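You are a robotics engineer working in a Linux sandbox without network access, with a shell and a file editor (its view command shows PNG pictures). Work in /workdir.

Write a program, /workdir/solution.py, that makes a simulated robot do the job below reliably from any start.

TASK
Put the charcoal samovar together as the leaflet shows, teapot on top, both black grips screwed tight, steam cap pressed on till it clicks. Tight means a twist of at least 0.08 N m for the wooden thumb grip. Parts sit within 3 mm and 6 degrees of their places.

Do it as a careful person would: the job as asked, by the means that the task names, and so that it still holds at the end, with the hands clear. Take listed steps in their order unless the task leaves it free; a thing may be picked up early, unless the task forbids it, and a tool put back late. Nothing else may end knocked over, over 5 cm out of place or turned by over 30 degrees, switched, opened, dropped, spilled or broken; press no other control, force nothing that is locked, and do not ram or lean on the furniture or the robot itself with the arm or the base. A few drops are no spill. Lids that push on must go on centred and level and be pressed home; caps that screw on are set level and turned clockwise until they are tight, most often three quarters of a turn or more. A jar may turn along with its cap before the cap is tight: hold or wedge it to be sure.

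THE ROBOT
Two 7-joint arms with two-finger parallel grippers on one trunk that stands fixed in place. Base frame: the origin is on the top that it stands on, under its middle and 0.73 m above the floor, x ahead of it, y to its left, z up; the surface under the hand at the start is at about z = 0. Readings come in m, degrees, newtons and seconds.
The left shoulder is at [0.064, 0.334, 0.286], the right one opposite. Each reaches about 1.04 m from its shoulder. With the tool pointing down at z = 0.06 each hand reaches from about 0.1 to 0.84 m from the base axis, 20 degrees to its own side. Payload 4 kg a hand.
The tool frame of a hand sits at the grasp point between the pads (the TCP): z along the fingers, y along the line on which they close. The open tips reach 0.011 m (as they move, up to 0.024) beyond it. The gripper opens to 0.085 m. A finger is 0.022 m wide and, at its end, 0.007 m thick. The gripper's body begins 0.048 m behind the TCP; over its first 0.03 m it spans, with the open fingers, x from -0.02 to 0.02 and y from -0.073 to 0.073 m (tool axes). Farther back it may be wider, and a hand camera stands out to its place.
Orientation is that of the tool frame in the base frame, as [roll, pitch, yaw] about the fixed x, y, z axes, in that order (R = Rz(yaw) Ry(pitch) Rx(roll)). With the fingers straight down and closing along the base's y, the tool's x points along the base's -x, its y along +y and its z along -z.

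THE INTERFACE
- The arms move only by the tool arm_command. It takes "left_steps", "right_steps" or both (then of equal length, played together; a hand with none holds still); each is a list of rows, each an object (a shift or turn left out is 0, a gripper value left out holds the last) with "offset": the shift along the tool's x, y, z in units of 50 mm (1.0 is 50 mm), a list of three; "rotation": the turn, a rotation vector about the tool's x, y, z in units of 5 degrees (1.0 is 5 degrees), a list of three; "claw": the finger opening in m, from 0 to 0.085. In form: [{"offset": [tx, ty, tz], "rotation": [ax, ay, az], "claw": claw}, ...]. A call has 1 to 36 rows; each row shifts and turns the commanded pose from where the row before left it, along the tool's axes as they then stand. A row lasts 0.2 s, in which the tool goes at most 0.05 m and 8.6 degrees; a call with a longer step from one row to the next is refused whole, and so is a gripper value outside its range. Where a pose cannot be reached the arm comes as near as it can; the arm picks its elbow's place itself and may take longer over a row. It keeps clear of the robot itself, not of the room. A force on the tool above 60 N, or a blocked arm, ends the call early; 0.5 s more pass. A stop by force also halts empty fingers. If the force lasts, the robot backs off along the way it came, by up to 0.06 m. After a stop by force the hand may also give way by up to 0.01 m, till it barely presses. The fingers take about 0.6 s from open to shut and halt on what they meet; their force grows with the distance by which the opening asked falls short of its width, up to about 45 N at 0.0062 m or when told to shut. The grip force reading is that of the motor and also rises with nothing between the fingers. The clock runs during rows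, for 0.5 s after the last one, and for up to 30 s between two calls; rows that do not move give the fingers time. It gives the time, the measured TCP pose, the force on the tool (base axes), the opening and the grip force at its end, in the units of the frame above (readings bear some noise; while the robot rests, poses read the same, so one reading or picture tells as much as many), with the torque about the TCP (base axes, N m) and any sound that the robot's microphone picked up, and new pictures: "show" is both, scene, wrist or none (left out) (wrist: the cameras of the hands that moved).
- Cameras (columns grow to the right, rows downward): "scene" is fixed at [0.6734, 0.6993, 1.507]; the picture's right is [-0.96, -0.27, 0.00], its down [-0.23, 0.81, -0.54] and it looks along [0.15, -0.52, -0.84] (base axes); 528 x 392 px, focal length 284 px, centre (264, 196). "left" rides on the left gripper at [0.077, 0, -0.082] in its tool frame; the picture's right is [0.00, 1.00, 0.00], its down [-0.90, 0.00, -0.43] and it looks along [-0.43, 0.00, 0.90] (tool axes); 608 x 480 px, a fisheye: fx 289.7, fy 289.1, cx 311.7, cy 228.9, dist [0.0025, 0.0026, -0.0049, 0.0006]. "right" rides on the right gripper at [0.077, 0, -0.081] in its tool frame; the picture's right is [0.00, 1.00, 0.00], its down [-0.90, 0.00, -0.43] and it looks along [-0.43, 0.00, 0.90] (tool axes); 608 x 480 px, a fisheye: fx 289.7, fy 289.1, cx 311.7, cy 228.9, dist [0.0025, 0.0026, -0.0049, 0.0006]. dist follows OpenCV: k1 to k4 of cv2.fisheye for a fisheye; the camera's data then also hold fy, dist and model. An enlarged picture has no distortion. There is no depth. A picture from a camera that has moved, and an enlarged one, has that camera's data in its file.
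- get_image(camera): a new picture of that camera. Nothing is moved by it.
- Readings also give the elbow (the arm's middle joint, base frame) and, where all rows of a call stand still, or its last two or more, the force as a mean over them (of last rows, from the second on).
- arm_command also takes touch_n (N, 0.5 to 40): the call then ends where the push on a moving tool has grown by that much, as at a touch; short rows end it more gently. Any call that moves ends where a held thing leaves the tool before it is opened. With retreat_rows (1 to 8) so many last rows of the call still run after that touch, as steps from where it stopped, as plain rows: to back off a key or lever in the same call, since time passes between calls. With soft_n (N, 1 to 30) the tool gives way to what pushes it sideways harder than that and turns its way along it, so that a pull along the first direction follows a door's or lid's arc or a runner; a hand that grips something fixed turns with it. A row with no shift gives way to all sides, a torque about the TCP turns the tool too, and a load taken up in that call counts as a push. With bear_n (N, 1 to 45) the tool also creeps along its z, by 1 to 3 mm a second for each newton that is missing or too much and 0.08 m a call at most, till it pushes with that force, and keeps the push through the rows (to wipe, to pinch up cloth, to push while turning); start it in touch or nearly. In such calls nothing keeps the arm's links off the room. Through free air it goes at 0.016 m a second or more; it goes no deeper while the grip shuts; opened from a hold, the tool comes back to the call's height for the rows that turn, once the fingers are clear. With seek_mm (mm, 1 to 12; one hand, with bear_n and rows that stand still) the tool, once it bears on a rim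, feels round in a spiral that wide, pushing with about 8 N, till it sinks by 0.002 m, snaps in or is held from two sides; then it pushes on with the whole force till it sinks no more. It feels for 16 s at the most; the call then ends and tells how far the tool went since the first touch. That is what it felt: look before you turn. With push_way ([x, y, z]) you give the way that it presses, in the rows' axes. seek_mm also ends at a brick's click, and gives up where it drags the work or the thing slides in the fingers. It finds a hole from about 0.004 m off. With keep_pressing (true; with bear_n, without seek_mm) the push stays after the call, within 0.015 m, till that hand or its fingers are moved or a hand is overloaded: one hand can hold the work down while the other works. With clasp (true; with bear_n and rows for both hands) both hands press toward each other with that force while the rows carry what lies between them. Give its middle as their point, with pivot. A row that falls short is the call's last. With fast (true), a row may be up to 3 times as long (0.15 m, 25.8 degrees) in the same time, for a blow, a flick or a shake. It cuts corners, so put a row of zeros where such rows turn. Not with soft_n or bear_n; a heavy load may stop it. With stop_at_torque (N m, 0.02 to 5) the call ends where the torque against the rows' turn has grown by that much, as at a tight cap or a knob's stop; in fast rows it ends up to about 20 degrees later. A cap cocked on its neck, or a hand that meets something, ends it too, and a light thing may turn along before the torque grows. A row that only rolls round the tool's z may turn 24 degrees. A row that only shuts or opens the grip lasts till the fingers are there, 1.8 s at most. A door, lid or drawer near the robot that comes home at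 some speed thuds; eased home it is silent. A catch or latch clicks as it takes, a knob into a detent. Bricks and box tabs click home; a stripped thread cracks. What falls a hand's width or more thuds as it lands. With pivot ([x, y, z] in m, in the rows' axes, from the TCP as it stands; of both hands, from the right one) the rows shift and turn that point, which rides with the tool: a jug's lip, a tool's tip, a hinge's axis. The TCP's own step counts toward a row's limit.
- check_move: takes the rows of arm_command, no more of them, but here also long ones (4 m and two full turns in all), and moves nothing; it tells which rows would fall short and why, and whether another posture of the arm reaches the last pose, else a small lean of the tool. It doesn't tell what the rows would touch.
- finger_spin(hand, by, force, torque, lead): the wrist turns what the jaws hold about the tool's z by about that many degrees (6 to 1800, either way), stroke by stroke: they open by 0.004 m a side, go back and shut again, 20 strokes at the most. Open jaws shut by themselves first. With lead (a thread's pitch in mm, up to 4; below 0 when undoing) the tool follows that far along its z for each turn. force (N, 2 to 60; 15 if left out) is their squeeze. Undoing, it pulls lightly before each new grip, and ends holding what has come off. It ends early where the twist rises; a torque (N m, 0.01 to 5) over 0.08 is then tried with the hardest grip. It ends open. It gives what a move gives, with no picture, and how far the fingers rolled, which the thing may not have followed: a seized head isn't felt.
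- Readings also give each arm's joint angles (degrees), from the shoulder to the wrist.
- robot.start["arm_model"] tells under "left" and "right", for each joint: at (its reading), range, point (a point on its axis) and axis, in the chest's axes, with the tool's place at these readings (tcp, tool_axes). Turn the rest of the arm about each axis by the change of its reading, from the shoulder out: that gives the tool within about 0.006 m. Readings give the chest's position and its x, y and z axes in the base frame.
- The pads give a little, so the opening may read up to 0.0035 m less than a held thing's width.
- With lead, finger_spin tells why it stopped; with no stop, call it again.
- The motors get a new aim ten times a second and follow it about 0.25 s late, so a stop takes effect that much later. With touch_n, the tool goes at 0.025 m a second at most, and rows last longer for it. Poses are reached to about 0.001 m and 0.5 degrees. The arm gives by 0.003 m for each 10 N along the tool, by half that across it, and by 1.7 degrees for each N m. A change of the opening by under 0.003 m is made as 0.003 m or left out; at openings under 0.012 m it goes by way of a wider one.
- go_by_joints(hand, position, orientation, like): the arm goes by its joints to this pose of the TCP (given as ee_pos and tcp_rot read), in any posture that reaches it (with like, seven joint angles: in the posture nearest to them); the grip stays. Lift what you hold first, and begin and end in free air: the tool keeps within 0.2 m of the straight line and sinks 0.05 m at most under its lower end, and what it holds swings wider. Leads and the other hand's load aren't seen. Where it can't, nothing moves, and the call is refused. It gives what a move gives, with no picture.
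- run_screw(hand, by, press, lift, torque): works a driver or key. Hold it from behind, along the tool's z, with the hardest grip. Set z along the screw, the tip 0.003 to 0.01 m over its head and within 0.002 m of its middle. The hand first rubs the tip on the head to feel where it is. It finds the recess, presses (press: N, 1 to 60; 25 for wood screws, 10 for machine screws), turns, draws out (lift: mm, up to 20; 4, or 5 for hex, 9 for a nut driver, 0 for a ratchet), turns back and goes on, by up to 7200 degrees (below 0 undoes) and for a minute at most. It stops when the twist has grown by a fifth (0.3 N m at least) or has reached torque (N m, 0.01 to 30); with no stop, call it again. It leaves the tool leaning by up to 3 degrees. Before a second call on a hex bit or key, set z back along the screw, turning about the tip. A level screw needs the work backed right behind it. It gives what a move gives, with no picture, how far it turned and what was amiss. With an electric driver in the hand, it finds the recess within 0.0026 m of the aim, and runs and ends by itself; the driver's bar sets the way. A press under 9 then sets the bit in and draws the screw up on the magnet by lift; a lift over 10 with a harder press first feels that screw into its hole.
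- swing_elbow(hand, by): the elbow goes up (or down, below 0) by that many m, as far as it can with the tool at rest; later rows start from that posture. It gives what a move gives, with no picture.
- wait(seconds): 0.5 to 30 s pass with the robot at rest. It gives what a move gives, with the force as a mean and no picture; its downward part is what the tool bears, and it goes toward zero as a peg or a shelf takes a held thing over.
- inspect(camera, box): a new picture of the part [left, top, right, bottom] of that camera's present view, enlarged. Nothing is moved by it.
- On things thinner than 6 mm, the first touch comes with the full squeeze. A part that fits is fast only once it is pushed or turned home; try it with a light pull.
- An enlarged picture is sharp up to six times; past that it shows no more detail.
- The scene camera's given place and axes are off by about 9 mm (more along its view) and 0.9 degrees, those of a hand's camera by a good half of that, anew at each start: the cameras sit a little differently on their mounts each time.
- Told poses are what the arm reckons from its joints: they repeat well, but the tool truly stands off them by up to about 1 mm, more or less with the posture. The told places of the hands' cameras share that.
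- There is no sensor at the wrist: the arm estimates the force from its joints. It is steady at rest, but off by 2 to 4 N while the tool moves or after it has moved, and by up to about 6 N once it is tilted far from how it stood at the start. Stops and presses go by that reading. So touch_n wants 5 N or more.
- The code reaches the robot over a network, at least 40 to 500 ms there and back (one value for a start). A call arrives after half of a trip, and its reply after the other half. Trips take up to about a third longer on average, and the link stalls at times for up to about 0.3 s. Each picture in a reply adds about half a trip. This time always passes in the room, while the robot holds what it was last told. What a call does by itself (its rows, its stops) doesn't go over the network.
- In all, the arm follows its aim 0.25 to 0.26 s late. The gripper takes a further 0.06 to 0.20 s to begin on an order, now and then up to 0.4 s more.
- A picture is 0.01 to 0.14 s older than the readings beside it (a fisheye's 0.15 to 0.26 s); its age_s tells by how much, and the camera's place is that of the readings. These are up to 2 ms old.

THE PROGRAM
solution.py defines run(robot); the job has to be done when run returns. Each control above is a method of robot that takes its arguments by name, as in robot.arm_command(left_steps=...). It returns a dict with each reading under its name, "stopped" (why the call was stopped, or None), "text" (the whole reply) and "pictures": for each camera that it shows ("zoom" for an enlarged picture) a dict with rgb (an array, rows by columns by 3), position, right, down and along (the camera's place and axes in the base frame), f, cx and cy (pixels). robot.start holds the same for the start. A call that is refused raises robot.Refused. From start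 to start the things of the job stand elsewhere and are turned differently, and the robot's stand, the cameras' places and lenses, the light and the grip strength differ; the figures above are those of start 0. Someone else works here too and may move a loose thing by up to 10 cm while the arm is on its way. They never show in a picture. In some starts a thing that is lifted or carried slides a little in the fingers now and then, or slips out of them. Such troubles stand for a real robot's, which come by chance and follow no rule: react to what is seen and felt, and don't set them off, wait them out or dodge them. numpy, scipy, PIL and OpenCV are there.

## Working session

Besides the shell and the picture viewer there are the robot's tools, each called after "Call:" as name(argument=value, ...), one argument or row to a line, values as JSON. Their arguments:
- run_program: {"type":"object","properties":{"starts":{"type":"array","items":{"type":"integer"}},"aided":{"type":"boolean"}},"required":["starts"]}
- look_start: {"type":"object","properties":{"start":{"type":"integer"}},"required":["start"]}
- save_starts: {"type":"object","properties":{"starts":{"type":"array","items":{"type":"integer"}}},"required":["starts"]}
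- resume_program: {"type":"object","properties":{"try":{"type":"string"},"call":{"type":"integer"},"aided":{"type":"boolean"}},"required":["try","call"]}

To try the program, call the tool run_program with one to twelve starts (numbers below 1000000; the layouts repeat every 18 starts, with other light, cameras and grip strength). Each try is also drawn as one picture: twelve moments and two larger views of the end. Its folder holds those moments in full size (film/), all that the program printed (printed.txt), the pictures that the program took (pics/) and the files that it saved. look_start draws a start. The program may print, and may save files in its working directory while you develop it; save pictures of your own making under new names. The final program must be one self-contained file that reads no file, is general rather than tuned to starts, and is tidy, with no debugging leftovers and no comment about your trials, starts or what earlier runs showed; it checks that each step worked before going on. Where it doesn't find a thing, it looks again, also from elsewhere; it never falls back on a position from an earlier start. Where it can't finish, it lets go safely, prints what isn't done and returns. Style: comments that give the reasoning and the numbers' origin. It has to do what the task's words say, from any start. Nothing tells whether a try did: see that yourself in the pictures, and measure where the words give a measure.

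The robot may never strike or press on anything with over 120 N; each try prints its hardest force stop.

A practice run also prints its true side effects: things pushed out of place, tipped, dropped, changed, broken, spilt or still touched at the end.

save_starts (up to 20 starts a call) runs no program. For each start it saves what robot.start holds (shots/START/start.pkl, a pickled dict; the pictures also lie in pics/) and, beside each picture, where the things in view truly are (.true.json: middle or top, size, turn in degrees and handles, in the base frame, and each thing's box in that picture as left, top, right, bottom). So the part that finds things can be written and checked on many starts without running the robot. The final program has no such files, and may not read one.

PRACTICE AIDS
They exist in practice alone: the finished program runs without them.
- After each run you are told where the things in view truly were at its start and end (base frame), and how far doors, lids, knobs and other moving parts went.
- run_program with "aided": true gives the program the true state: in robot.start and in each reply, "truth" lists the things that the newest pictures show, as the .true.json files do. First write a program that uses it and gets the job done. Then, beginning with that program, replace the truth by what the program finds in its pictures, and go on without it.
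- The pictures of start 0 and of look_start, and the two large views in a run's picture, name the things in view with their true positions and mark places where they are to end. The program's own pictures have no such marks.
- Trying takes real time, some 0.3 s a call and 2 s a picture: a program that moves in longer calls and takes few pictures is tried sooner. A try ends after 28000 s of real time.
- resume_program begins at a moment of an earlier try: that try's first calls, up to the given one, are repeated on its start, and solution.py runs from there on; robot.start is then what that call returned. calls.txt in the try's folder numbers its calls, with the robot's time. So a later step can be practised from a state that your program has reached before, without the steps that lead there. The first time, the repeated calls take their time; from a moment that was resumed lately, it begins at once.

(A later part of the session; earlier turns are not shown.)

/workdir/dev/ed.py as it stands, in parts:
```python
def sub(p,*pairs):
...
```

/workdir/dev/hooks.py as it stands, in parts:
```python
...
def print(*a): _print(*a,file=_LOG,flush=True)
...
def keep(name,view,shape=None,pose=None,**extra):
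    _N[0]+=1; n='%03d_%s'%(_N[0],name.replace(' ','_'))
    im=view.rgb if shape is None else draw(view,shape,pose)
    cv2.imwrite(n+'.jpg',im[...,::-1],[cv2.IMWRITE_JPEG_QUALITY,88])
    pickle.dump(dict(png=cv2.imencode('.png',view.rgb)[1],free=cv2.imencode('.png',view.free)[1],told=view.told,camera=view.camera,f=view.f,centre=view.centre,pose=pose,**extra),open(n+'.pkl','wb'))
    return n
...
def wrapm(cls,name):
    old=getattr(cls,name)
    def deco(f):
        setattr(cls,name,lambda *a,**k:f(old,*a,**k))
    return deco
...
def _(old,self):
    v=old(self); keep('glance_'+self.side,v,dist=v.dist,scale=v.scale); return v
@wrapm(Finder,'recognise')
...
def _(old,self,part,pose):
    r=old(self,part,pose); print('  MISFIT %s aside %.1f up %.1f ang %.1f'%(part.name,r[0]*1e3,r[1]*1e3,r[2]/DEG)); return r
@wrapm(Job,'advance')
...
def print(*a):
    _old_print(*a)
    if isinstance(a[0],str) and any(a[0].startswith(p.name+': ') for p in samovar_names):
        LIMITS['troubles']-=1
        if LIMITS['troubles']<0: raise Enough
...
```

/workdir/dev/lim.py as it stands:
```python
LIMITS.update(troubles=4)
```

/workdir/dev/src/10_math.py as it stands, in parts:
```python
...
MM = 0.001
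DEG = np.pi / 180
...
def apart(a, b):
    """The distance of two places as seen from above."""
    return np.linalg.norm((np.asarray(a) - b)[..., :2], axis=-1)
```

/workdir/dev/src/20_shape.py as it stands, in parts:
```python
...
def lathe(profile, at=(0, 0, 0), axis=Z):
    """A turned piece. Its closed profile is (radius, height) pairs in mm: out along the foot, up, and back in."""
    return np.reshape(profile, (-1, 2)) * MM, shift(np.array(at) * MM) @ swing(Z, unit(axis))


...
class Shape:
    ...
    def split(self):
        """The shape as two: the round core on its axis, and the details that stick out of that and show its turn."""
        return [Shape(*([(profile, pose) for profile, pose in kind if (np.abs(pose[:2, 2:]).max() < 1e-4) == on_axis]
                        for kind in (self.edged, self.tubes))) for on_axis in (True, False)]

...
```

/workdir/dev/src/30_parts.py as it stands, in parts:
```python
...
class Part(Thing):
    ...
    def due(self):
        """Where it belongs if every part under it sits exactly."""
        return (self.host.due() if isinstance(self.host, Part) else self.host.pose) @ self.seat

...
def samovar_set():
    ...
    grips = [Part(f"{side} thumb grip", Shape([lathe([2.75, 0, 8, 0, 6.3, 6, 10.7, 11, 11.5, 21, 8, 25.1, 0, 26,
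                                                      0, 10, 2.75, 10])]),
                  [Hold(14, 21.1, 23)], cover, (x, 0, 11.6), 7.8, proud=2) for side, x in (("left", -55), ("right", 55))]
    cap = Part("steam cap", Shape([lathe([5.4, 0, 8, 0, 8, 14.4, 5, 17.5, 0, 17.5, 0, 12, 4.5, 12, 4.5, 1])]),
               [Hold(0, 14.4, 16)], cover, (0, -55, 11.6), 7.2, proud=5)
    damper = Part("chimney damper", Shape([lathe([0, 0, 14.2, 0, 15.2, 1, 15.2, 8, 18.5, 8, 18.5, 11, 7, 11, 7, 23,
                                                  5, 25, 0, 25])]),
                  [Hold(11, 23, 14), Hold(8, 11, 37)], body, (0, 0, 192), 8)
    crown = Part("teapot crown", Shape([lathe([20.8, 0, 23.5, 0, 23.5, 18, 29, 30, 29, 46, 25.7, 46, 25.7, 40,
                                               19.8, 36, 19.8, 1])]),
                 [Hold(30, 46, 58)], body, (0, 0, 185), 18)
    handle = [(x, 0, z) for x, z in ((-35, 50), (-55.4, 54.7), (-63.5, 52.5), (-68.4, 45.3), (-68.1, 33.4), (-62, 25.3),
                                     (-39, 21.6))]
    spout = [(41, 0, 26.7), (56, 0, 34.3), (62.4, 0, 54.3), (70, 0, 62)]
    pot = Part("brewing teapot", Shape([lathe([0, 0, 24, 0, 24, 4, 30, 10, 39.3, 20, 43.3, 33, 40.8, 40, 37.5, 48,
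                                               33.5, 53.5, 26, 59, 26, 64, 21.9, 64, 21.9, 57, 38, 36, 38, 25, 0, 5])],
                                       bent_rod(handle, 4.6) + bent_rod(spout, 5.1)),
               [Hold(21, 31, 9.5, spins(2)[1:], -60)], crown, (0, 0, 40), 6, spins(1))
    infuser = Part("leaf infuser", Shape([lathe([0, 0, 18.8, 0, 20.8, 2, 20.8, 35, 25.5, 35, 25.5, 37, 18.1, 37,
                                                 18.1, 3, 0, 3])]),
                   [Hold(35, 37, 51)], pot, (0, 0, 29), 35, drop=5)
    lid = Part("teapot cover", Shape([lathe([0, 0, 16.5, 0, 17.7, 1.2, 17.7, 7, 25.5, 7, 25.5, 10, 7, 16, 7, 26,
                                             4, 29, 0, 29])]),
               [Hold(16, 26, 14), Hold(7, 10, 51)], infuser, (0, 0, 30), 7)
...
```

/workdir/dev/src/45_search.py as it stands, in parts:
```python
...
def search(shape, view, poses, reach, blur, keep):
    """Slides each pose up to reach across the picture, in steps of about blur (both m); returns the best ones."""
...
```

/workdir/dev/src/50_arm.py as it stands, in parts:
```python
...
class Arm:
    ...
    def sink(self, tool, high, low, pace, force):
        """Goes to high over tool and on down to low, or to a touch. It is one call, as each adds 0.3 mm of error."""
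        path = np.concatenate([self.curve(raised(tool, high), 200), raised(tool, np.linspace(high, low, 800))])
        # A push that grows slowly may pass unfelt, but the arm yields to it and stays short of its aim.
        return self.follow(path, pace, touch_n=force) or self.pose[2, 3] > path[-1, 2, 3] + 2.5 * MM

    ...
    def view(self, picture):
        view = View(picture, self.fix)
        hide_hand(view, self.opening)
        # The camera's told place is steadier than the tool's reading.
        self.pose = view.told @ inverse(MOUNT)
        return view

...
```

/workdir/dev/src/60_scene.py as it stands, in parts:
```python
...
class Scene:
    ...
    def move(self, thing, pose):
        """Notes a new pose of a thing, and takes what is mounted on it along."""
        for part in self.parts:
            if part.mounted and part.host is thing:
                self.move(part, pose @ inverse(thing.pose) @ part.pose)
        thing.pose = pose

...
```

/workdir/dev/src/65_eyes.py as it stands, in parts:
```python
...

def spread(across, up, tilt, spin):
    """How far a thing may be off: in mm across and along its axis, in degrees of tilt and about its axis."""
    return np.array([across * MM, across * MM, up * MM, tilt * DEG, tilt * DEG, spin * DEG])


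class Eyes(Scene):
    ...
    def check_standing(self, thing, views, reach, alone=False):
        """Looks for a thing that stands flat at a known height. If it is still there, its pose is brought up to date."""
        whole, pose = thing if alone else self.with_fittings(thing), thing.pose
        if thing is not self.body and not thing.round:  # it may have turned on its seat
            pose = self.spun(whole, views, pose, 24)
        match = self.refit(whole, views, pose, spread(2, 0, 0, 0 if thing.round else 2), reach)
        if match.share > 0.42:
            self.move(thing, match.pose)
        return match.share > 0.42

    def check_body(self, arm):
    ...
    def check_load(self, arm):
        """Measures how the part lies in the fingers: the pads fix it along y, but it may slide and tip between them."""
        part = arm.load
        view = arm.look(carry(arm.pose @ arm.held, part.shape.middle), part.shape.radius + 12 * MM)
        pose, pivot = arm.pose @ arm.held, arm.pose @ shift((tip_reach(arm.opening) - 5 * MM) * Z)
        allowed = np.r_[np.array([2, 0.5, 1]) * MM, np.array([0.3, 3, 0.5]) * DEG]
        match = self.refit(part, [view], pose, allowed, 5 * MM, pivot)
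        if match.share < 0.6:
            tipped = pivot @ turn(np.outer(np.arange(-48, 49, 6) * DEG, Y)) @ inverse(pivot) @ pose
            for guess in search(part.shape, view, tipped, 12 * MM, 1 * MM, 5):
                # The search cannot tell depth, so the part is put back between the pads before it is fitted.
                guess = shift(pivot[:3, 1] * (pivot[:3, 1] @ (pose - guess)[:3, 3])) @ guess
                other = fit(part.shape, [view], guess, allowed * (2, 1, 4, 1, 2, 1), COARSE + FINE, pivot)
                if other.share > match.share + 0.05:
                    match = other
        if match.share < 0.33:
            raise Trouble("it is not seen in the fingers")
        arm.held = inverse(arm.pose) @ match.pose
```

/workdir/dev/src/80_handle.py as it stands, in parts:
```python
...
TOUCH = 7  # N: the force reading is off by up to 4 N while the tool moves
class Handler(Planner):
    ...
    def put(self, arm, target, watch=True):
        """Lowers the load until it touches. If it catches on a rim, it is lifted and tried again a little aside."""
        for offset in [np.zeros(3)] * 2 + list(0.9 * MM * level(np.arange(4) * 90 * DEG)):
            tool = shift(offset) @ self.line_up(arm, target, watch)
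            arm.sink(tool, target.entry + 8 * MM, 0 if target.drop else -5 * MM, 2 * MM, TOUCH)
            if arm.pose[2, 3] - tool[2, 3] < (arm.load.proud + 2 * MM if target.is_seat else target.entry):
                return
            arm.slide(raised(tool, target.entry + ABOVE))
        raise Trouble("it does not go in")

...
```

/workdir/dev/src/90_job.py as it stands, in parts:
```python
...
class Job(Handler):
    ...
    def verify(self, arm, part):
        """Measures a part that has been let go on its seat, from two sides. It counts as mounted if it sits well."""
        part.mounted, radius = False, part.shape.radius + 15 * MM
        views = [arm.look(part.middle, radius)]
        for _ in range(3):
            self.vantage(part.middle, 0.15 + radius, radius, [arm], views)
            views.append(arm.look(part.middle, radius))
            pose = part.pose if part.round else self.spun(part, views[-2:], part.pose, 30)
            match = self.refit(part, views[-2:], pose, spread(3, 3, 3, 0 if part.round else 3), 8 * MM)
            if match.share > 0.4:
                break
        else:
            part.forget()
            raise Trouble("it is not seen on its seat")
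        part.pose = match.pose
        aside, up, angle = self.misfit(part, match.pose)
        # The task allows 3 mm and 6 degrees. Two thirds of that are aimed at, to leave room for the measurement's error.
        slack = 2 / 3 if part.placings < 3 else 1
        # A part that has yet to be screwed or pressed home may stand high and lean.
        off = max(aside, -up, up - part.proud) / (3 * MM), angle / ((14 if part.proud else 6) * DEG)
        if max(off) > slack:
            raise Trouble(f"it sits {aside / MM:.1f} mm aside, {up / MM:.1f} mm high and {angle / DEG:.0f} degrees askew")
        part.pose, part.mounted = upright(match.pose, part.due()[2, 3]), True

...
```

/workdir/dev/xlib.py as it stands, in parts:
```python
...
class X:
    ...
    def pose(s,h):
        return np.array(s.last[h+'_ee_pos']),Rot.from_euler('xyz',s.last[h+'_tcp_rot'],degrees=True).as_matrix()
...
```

```bash
cd /workdir && python - <<'E'
exec(open('dev/ed.py').read())
sub('30_parts.py',('''lathe([20.8, 0, 23.5, 0, 23.5, 18, 29, 30, 29, 46, 25.7, 46, 25.7, 40,
                                               19.8, 36, 19.8, 1])''','''lathe([20.4, 0, 23.5, 0, 23.5, 18, 29, 30, 29, 46, 25.7, 46, 25.05, 40,
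                                               20.4, 40])'''),
('''39.3, 20, 43.3, 33, 40.8, 40, 37.5, 48,
                                               33.5, 53.5, 26, 59, 26, 64, 21.9, 64, 21.9, 57, 38, 36, 38, 25, 0, 5])],''',
'''39.3, 20, 42.7, 27, 43.4, 34, 42.2, 41,
                                               37.3, 48, 33.4, 53.5, 26, 59, 26, 64, 21.9, 64, 21.9, 57, 38, 36, 38, 25,
                                               0, 5])],'''))
sub('80_handle.py',('''            arm.sink(tool, target.entry + 8 * MM, 0 if target.drop else -5 * MM, 2 * MM, TOUCH)
''','''            # Heights are good to 1 mm on a seat. A harder push would drag the part aside, as the arm yields.
            beyond = 0 if target.drop else 1.5 * MM if target.is_seat else 4 * MM
            arm.sink(tool, target.entry + 8 * MM, -beyond, 2 * MM, TOUCH)
'''))
sub('65_eyes.py',('''        if match.share > 0.42:
            self.move(thing, match.pose)
        return match.share > 0.42
''','''        if match.share > THERE:
            self.move(thing, match.pose)
        return match.share > THERE
'''),('''        if match.share < 0.33:''','''        if match.share < THERE:'''),
('''def spread(''','''THERE = 0.35  # a thing meets 0.5 to 0.9 of its edges where it is expected, and under 0.15 when it is gone


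def spread('''))
sub('90_job.py',("if match.share > 0.4:","if match.share > THERE:"))
sub('dev/hooks.py',("pose=pose,**extra)","pose=pose,dist=view.dist,scale=view.scale,**extra)"),("keep('glance_'+self.side,v,dist=v.dist,scale=v.scale)","keep('glance_'+self.side,v)"),
("ang %.1f'%(part.name,r[0]*1e3,r[1]*1e3,r[2]/DEG))","ang %.1f due %.1f'%(part.name,r[0]*1e3,r[1]*1e3,r[2]/DEG,apart(pose[:3,3],part.due()[:3,3])*1e3))"))
open('dev/hooks.py','a').write('''@wrapm(Finder,'find')
def _(old,self,wanted,around=None):
    if 'STATE' not in globals() or len(wanted)==1: old(self,wanted,around)
''')
E
cat > dev/lg.sh <<'E'
#!/bin/sh
# short view of a run's log: only what is unusual
for f in /workdir/runs/$1_*/log.txt; do echo "== $f"; python - "$f" <<'P'
import sys,re
none=0
for l in open(sys.argv[1]):
    l=l.rstrip()
    if 'spot none' in l: none+=1; continue
    m=re.search(r' sh ([\d.]+)',l)
    if m and float(m[1])>=.5:
        t=re.search(r'TRUE \[([^\]]*)\]',l)
        if not t or max(abs(float(x)) for x in t[1].split())<2.6 or max(abs(float(x)) for x in t[1].split())>40 or int(l.split('_')[0])<13: continue
    elif 'examine' in l and 'GONE' not in l:
        t=re.search(r'TRUE \[([^\]]*)\] tilt (\d+)/(\d+)',l)
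        if not t or (max(abs(float(x)) for x in t[1].split())<2.6 and t[3]=='0'): continue
    elif 'FOUND' in l:
        t=re.search(r'TRUE \[([^\]]*)\] tilt (\d+)/(\d+)',l)
        if not t or (max(abs(float(x)) for x in t[1].split())<3.6 and t[3]=='0'): continue
    elif 'ADVANCE' in l or 'unwind' in l or 'rolled: 60' in l: continue
    elif l.startswith('  sink'):
        v=[float(x) for x in re.search(r'\[([^\]]*)\]',l)[1].split()]
        if max(abs(v[0]),abs(v[1]))<1.3 and abs(v[2])<2.9: continue
    elif 'MISFIT' in l:
        v=l.split(); print('   ',' '.join(v[-9:])); continue
    l=re.sub(r' cpu \d+ PLAN','',l).replace('the twist at the wrist rose to the torque asked for','twist')
    print(l[:165])
print('empty spots',none)
P
done
E
chmod +x dev/lg.sh; echo "LIMITS.update(troubles=5,time=1500)" > dev/lim.py; dev/build.sh dev/truthscene.py dev/hooks.py dev/lim.py
```

```text
2051 solution.py
```

Call:
run_program(
  starts=[2,4],
  aided=true,
)

```text
start 2: the program ran to its end; ended at 997 s after 504 calls; force stops 0; side effects: none; picture: runs/023_start2/film.png
truly, at the start (base frame, m): charcoal samovar middle [0.481, -0.018, 0.112], turned -135.0 degrees; tap key middle [0.711, -0.121, 0.042], turned 109.0 degrees; ring cover middle [0.583, -0.26, 0.025], turned -161.0 degrees; chimney damper middle [0.777, -0.362, 0.025], turned 165.0 degrees; teapot crown middle [0.143, 0.205, 0.035], turned -70.0 degrees; brewing teapot middle [0.211, 0.063, 0.045], turned -131.0 degrees; leaf infuser middle [0.302, -0.073, 0.031], turned 59.0 degrees; teapot cover middle [0.417, 0.252, 0.021], turned -149.0 degrees; wooden thumb grip middle [0.747, -0.202, 0.025], turned 49.0 degrees; steam cap middle [0.621, -0.471, 0.009], turned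 -144.0 degrees; samovar leaflet middle [0.378, -0.471, 0.133], turned 145.0 degrees; samovar board middle [0.456, -0.039, 0.018], turned 135.0 degrees
truly, at the end (base frame, m): charcoal samovar middle [0.481, -0.018, 0.112], turned -135.0 degrees; tap key middle [0.432, 0.03, 0.12], turned -135.0 degrees; ring cover middle [0.502, -0.039, 0.184], turned -135.0 degrees; chimney damper middle [0.777, -0.362, 0.025], turned 165.0 degrees; teapot crown middle [0.143, 0.205, 0.035], turned -70.0 degrees; brewing teapot middle [0.211, 0.063, 0.045], turned -131.0 degrees; leaf infuser middle [0.302, -0.073, 0.031], turned 59.0 degrees; teapot cover middle [0.418, 0.252, 0.021], turned -148.0 degrees; wooden thumb grip middle [0.464, -0.079, 0.196], turned 132.0 degrees; wooden thumb grip middle [0.541, 0.0, 0.196], turned -76.0 degrees; steam cap middle [0.591, -0.215, 0.02], turned 30.0 degrees; samovar leaflet middle [0.378, -0.471, 0.133], turned 145.0 degrees
['Not done: steam cap, chimney damper, teapot crown, brewing teapot, leaf infuser, teapot cover', 'END t996 cpu 107']

start 4: the program ran to its end; ended at 927 s after 502 calls; force stops 0; side effects: none; picture: runs/023_start4/film.png
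truly, at the start (base frame, m): charcoal samovar middle [0.453, -0.069, 0.112], turned -139.0 degrees; tap key middle [0.511, 0.072, 0.042], turned 117.0 degrees; ring cover middle [0.592, -0.248, 0.025], turned 56.0 degrees; chimney damper middle [0.518, -0.355, 0.019], turned 28.0 degrees; teapot crown middle [0.353, 0.093, 0.035], turned 92.0 degrees; brewing teapot middle [0.188, 0.034, 0.045], turned 157.0 degrees; leaf infuser middle [0.426, 0.228, 0.025], turned 77.0 degrees; teapot cover middle [0.138, 0.268, 0.027], turned -131.0 degrees; wooden thumb grip middle [0.672, -0.342, 0.025], turned 88.0 degrees; wooden thumb grip middle [0.674, -0.05, 0.025], turned -107.0 degrees; steam cap middle [0.594, -0.404, 0.021], turned -132.0 degrees; samovar board middle [0.439, -0.036, 0.018], turned 136.0 degrees; samovar leaflet middle [0.437, -0.487, 0.133], turned 139.0 degrees
truly, at the end (base frame, m): charcoal samovar middle [0.452, -0.081, 0.112], turned -136.0 degrees; tap key middle [0.404, -0.032, 0.12], turned 46.0 degrees; ring cover middle [0.474, -0.103, 0.184], turned -136.0 degrees; teapot crown middle [0.473, -0.104, 0.22], turned 92.0 degrees; brewing teapot middle [0.472, -0.104, 0.27], turned -135.0 degrees; leaf infuser middle [0.473, -0.105, 0.285], turned 41.0 degrees; teapot cover middle [0.472, -0.105, 0.311], turned -132.0 degrees; wooden thumb grip middle [0.513, -0.064, 0.196], turned 178.0 degrees; wooden thumb grip middle [0.434, -0.141, 0.196], turned -137.0 degrees; steam cap middle [0.435, -0.063, 0.192], turned -145.0 degrees; samovar leaflet middle [0.437, -0.487, 0.133], turned 139.0 degrees
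['The samovar is put together.', 'END t927 cpu 124']
```

```bash
cd /workdir; dev/lg.sh 023
```

```text
== /workdir/runs/023_start2/log.txt
t90 bearings, fix ['[-0.4  1.6  6.1] [ 0.1 -0.1  0.4]', '[-3.2 -1.  -4.4] [ 0.   0.5 -0.2]'] ['[0.9 1.1 0. ] [0. 0. 0.]', '[0.9 0.6 0. ] [0.  0.  0.5]']
  t117 021_spot FOUND steam cap 0.67 200 | af infuser 0.39 72 TRUE [-1. -1. -0.] tilt 180/180
  t146 026_spot FOUND apot cover 0.82 723 TRUE [ 0. -1. -0.] tilt 32/32
t163 tap key right cost 2.78 w 4 lean 0 tip [ 0.  0. 47.] seat
    key aside 0.3 up -0.0 ang 0.2 due 0.3
t208 ring cover right cost 1.40 w 50 lean 0 tip [-0. -0. 14.] seat
    cover aside 0.5 up 0.1 ang 0.2 due 0.5
t251 left thumb grip right cost 1.52 w 23 lean 0 tip [-0. -0. 11.] seat
    grip aside 0.6 up 2.8 ang 0.1 due 1.3
    t 390.6 right STOP twist ['fingers rolled: 48.0'] F [-0.7, -0.5, 0.2] op 0.0345
    t 404.1 right STOP twist ['fingers rolled: 2.0'] F [-1.0, -0.1, 1.5] op 0.0348
t410 right thumb grip right cost 1.59 w 23 lean 0 tip [-0. -0. 11.] seat
    t 427.6 right STOP stopped in row 10 (right hand): the held thing left the tool; the commanded pose is now th ['heard: thud'] F [0.3, -0.5, -0.2] op 0.0
right thumb grip: the right arm was stopped (stopped in row 10 (right hand): the held thing left the tool; the commanded pose is now the measured one)
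  060_samovar_body sh 0.49 len 1191 d [ 0.8  0.  -0. ] [ 0.   0.  -0.7] TRUE [-0.4 -2.2] -0
t441 right thumb grip right cost 1.66 w 23 lean 10 tip [-0.  1. 12.] seat
  066_samovar_body sh 0.48 len 601 d [-0.  -0.2 -0. ] [0.  0.  0.1] TRUE [-0.5 -2. ] -0
    grip aside 0.8 up 2.6 ang 0.1 due 1.0
    t 581.5 right STOP twist ['fingers rolled: 42.0'] F [-1.5, 0.0, 0.8] op 0.0345
    t 595.0 right STOP twist ['fingers rolled: 2.0'] F [-0.5, -0.3, 0.6] op 0.0348
t601 steam cap right cost 5.54 w 16 lean 30 tip [-4.  4. 10.] REST
  072_examine_steam_cap anew 0.78 683 d [ 0.3 -0.  -0. ] [ 0.  0. -0.] TRUE [-1. -1. -0.] tilt 180/180
t634 steam cap right cost 0.98 w 16 lean 0 tip [ 1. -1.  7.] REST
  075_examine_steam_cap anew 0.80 541 d [-1.8  2.  -1.1] [-0.2 -0.2 -0. ] TRUE [-0. -1.  0.] tilt 90/90
t664 steam cap right cost 0.94 w 16 lean 0 tip [ 1. -1.  7.] REST
  078_examine_steam_cap anew 0.80 537 d [-0.7  1.6  0.4] [ 0.1 -0.6 -0. ] TRUE [-1. -1.  0.] tilt 90/90
t691 steam cap right cost 0.94 w 16 lean 0 tip [ 1. -1.  7.] REST
  081_examine_steam_cap anew 0.79 533 d [-0.6  1.8  0.6] [-0.3  0.  -0. ] TRUE [-0. -1.  0.] tilt 90/90
  LOAD MOVED [ 0.9 -1.6 -1. ] [-0.4 -0.3 -0. ]  TRUE [-1. -2. -1.] tilt 89/90
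t718 steam cap right cost 0.94 w 16 lean 0 tip [ 1. -1.  7.] REST
  084_examine_steam_cap anew 0.78 520 d [-0.8  1.5  0.9] [ 0.  -0.5 -0. ] TRUE [-1. -1.  0.] tilt 90/90
t746 steam cap right cost 0.93 w 16 lean 0 tip [ 1. -1.  7.] REST
  087_examine_steam_cap anew 0.77 506 d [-0.9  1.2  0.2] [ 0.3 -0.9 -0. ] TRUE [-0. -1.  0.] tilt 90/90
  LOAD MOVED [ 1.3 -1.4 -0.6] [-0.4 -0.4 -0. ]  TRUE [-1. -2. -2.] tilt 89/90
t773 steam cap right cost 0.94 w 16 lean 0 tip [ 1. -1.  7.] REST
  090_examine_steam_cap anew 0.78 518 d [-0.7  2.   1. ] [ 0.5 -0.9 -0. ] TRUE [-1. -1.  0.] tilt 90/90
t800 steam cap right cost 0.93 w 16 lean 0 tip [ 1. -1.  7.] REST
  093_examine_steam_cap anew 0.79 537 d [-1.   1.1  0.5] [-0.2 -0.6 -0. ] TRUE [-0. -1.  0.] tilt 90/90
t828 steam cap right cost 0.94 w 16 lean 0 tip [ 1. -1.  7.] REST
  096_examine_steam_cap anew 0.79 525 d [-1.   1.3  0.7] [ 0.6 -0.8 -0. ] TRUE [-1. -0.  0.] tilt 90/90
  sink False [ 1.3  0.4 -1.8] F [-0.4, -0.6, 2.4] op 15.6
t854 steam cap right cost 0.95 w 16 lean 0 tip [ 1. -1.  7.] REST
  099_examine_steam_cap anew 0.78 517 d [-1.   1.6  0.8] [-0.1 -0.5 -0. ] TRUE [-0. -1.  0.] tilt 90/90
  LOAD MOVED [ 1.  -1.5 -0.9] [-0.4 -0.3 -0. ]  TRUE [-0. -2. -1.] tilt 89/90
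t880 steam cap right cost 0.94 w 16 lean 0 tip [ 1. -1.  7.] REST
  102_examine_steam_cap anew 0.79 529 d [-0.7  1.5  1. ] [ 0.1 -0.4 -0. ] TRUE [-0. -1.  0.] tilt 90/90
  LOAD MOVED [ 2.5 -2.9 -0.8] [ 0.2  1.1 -0. ]  TRUE [-1. -2. -2.] tilt 91/92
  sink False [ 1.9  0.7 -1.7] F [-2.2, 0.3, 3.7] op 10.8
t906 steam cap right cost 0.95 w 16 lean 0 tip [ 1. -1.  7.] REST
  105_examine_steam_cap anew 0.79 532 d [-2.1  0.4  0.9] [-0.2 -0.1 -0. ] TRUE [-1. -0.  0.] tilt 90/90
  LOAD MOVED [ 0.8 -1.8 -0.8] [-0.4 -0.4 -0. ]  TRUE [-1. -2. -2.] tilt 89/90
t933 steam cap right cost 0.94 w 16 lean 0 tip [ 1. -1.  7.] REST
  108_examine_steam_cap anew 0.79 523 d [-0.8  1.7  0.6] [-0.8 -0.1 -0. ] TRUE [-1. -1.  0.] tilt 90/90
    t 944.7 right STOP stopped in row 8 (right hand): the held thing left the tool; the commanded pose is now the [] F [-2.0, -0.4, -0.3] op 0.0
steam cap: the right arm was stopped (stopped in row 8 (right hand): the held thing left the tool; the commanded pose is now the measured one)
  t959 111_spot FOUND steam cap 0.67 159 TRUE [-0. -1.  0.] tilt 89/90
t959 steam cap right cost 1.06 w 16 lean 8 tip [ 2. -1.  7.] REST
  112_examine_steam_cap anew 0.76 487 d [0.2 0.1 0.2] [ 0.3  0.9 -0. ] TRUE [-0. -1.  0.] tilt 89/90
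steam cap: given up
Not done: steam cap, chimney damper, teapot crown, brewing teapot, leaf infuser, teapot cover
END t996 cpu 107
empty spots 0
== /workdir/runs/023_start4/log.txt
t87 bearings, fix ['[-5.7 -4.5 -0.7] [-0.4 -0.4 -0.3]', '[ 2.1 -4.1 10.4] [-0.4 -0.3  0.4]'] ['[ 2.  -0.7  0. ] [0.  0.  0.4]', '[ 1.4 -1.9  0. ] [ 0.   0.  -0.3]']
  t113 021_spot FOUND ney damper 0.72 521 TRUE [ 0.  1. -0.] tilt 38/38
  t141 028_spot FOUND af infuser 0.88 1113 TRUE [-1.  1. -0.] tilt 25/25
t141 tap key right cost 2.66 w 4 lean 0 tip [-0.  0. 47.] seat
  036_tap_key sh 0.46 len 984 d [0.4 0.8 0.8] [-0.   0.6  0.1] TRUE [-0.  2.  0.] tilt 0/0 dyaw -0
    key aside 0.6 up 0.5 ang 0.5 due 0.6
t188 ring cover right cost 1.39 w 50 lean 0 tip [ 0.  0. 14.] seat
  sink False [ 0.1  1.3 -0. ] F [0.5, 0.2, 0.5] op 64.0
    cover aside 0.9 up -0.3 ang 0.1 due 0.9
t230 left thumb grip right cost 1.43 w 23 lean 4 tip [-0.  0. 11.] seat
  050_examine_left_thumb_grip anew 0.77 914 d [-0.2  0.2 -0.5] [ 3.5  0.4 -0.4] TRUE [  -2. -291.   -0.] tilt 0/0
    grip aside 0.6 up 2.9 ang 0.5 due 1.1
    t 370.0 right STOP twist ['fingers rolled: 37.0'] F [-0.1, 0.4, -0.1] op 0.0344
    t 383.4 right STOP twist ['fingers rolled: 2.0'] F [0.1, 0.0, -0.6] op 0.0348
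t390 right thumb grip right cost 1.40 w 23 lean 0 tip [-0. -0. 11.] seat
  062_samovar_body sh 0.34 len 473 d [5.6 9.1 2.9] [0.  0.  2.7] TRUE [1.1 0.3] -0
  063_ring_cover sh 0.17 len 356 d [1.9 7.5 0.6] [ 0.   0.  -3.1] TRUE [1. 5. 1.] tilt 0/0 dyaw -26
right thumb grip: the ring cover is no longer where it was
  065_samovar_body sh 0.29 len 713 d [7.9 8.3 4. ] [0.  0.  2.7] TRUE [-1.1 -0.6] -0
t437 right thumb grip right cost 1.42 w 23 lean 0 tip [-0. -0. 11.] seat
    grip aside 0.5 up 2.7 ang 0.2 due 10.0
    t 577.3 right STOP twist ['fingers rolled: 17.0'] F [-0.5, 2.0, -1.3] op 0.0344
    t 591.0 right STOP twist ['fingers rolled: 8.0'] F [0.0, 1.2, 1.0] op 0.0344
t598 steam cap right cost 1.91 w 16 lean 0 tip [-0. -0.  3.] seat
  080_samovar_body sh 0.48 len 1005 d [-0.3 -0.9  0. ] [ 0.  0. -0.] TRUE [-0.7  0.5] -0
    cap aside 1.3 up 0.7 ang 0.5 due 2.8
    t 653.2 right STOP  ['heard: snap'] F [-5.4, -2.8, 20.0] op 0.0
t709 chimney damper right cost 2.27 w 14 lean 18 tip [-7. -7. 17.] seat
  095_examine_chimney_damper anew 0.76 1101 d [-0.8 -0.5  0.5] [-1.8  1.9 -0. ] TRUE [-0.  1.  0.] tilt 35/35
  098_samovar_body sh 0.46 len 921 d [ 0.6  0.3 -0. ] [ 0.   0.  -1.3] TRUE [-0.8  0.6] 1
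  102_chimney_damper sh 0.49 len 1734 d [-0.   0.7  0.8] [-0.2 -0.3  0. ] TRUE [-0.  0.  0.] tilt 0/0
    damper aside 1.2 up 0.7 ang 0.3 due 1.2
t743 teapot crown right cost 1.00 w 58 lean 0 tip [-0. -0. 34.] seat
  107_samovar_body sh 0.48 len 819 d [-0.7 -0.9 -0. ] [0.  0.  2.2] TRUE [-0.7  1.2] 2
    crown aside 0.3 up -0.2 ang 0.1 due 0.3
t780 brewing teapot left cost 1.60 w 10 lean 0 tip [-60.   0.  19.] seat
  LOAD MOVED [-4.3  0.2 -0.2] [ 0.4  3.7 -0.4]  TRUE [-0. -0. -1.] tilt 4/0 dyaw 0
    teapot aside 1.9 up 0.1 ang 0.2 due 2.0
t823 leaf infuser left cost 4.97 w 51 lean 15 tip [ 0.  0. 32.] seat
  124_examine_leaf_infuser anew 0.86 1639 d [ 0.2 -0.9 -0.3] [ 0.3 -0.5 -0. ] TRUE [-1.  0. -0.] tilt 24/24
  sink False [ 1.6 -0.5  0.2] F [0.3, 0.7, -0.4] op 50.7
    infuser aside 1.5 up 0.0 ang 0.2 due 2.5
t864 teapot cover right cost 1.91 w 14 lean 10 tip [-0.  0. 19.] seat
    cover aside 1.0 up -0.0 ang 0.2 due 2.0
  144_tap_key sh 0.43 len 581 d [ 0.2 -1.6  0. ] [ 0.   0.  -0.1] TRUE [-0.  1. -0.] tilt 0/0 dyaw -0
The samovar is put together.
END t927 cpu 124
empty spots 0
```

```bash
cd /workdir && ls && ls dev dev/src && wc -l dev/src/*.py && ls runs | tail -20
```

```text
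dev
pics
runs
shots
solution.py
start0
viz
dev:
build.sh
dim.py
dv.py
e1.py
e2.py
e3.py
e4.py
e5.py
e6.py
e7.py
e8.py
ed.py
hooks.py
k.py
lg.sh
lim.py
models0.py
rect.py
resume.sh
sheet.py
src
t1.py
t10.py
t11.py
t12.py
t13.py
t14.py
t15.py
t16.py
t17.py
t2.py
t20.py
t21.py
t22.py
t23.py
t24.py
t25.py
t3.py
t4.py
t5.py
t6.py
t7.py
t8.py
t9.py
tab.py
trace.py
truthscene.py
tt.py
xlib.py

dev/src:
10_math.py
20_shape.py
30_parts.py
35_hand.py
40_fit.py
45_search.py
47_rough.py
50_arm.py
60_scene.py
65_eyes.py
67_find.py
70_plan.py
80_handle.py
90_job.py
   122 dev/src/10_math.py
   136 dev/src/20_shape.py
   116 dev/src/30_parts.py
    51 dev/src/35_hand.py
   144 dev/src/40_fit.py
    70 dev/src/45_search.py
    71 dev/src/47_rough.py
   167 dev/src/50_arm.py
   150 dev/src/60_scene.py
   118 dev/src/65_eyes.py
   204 dev/src/67_find.py
   168 dev/src/70_plan.py
   136 dev/src/80_handle.py
   219 dev/src/90_job.py
  1872 total
015_start2
015_start3
016_start2
016_start3
017_start1
017_start10
017_start12
017_start13
017_start17
017_start4
017_start5
017_start8
017_start9
018_start7
019_start7
020_start7
021_start7
022_start7
023_start2
023_start4
```

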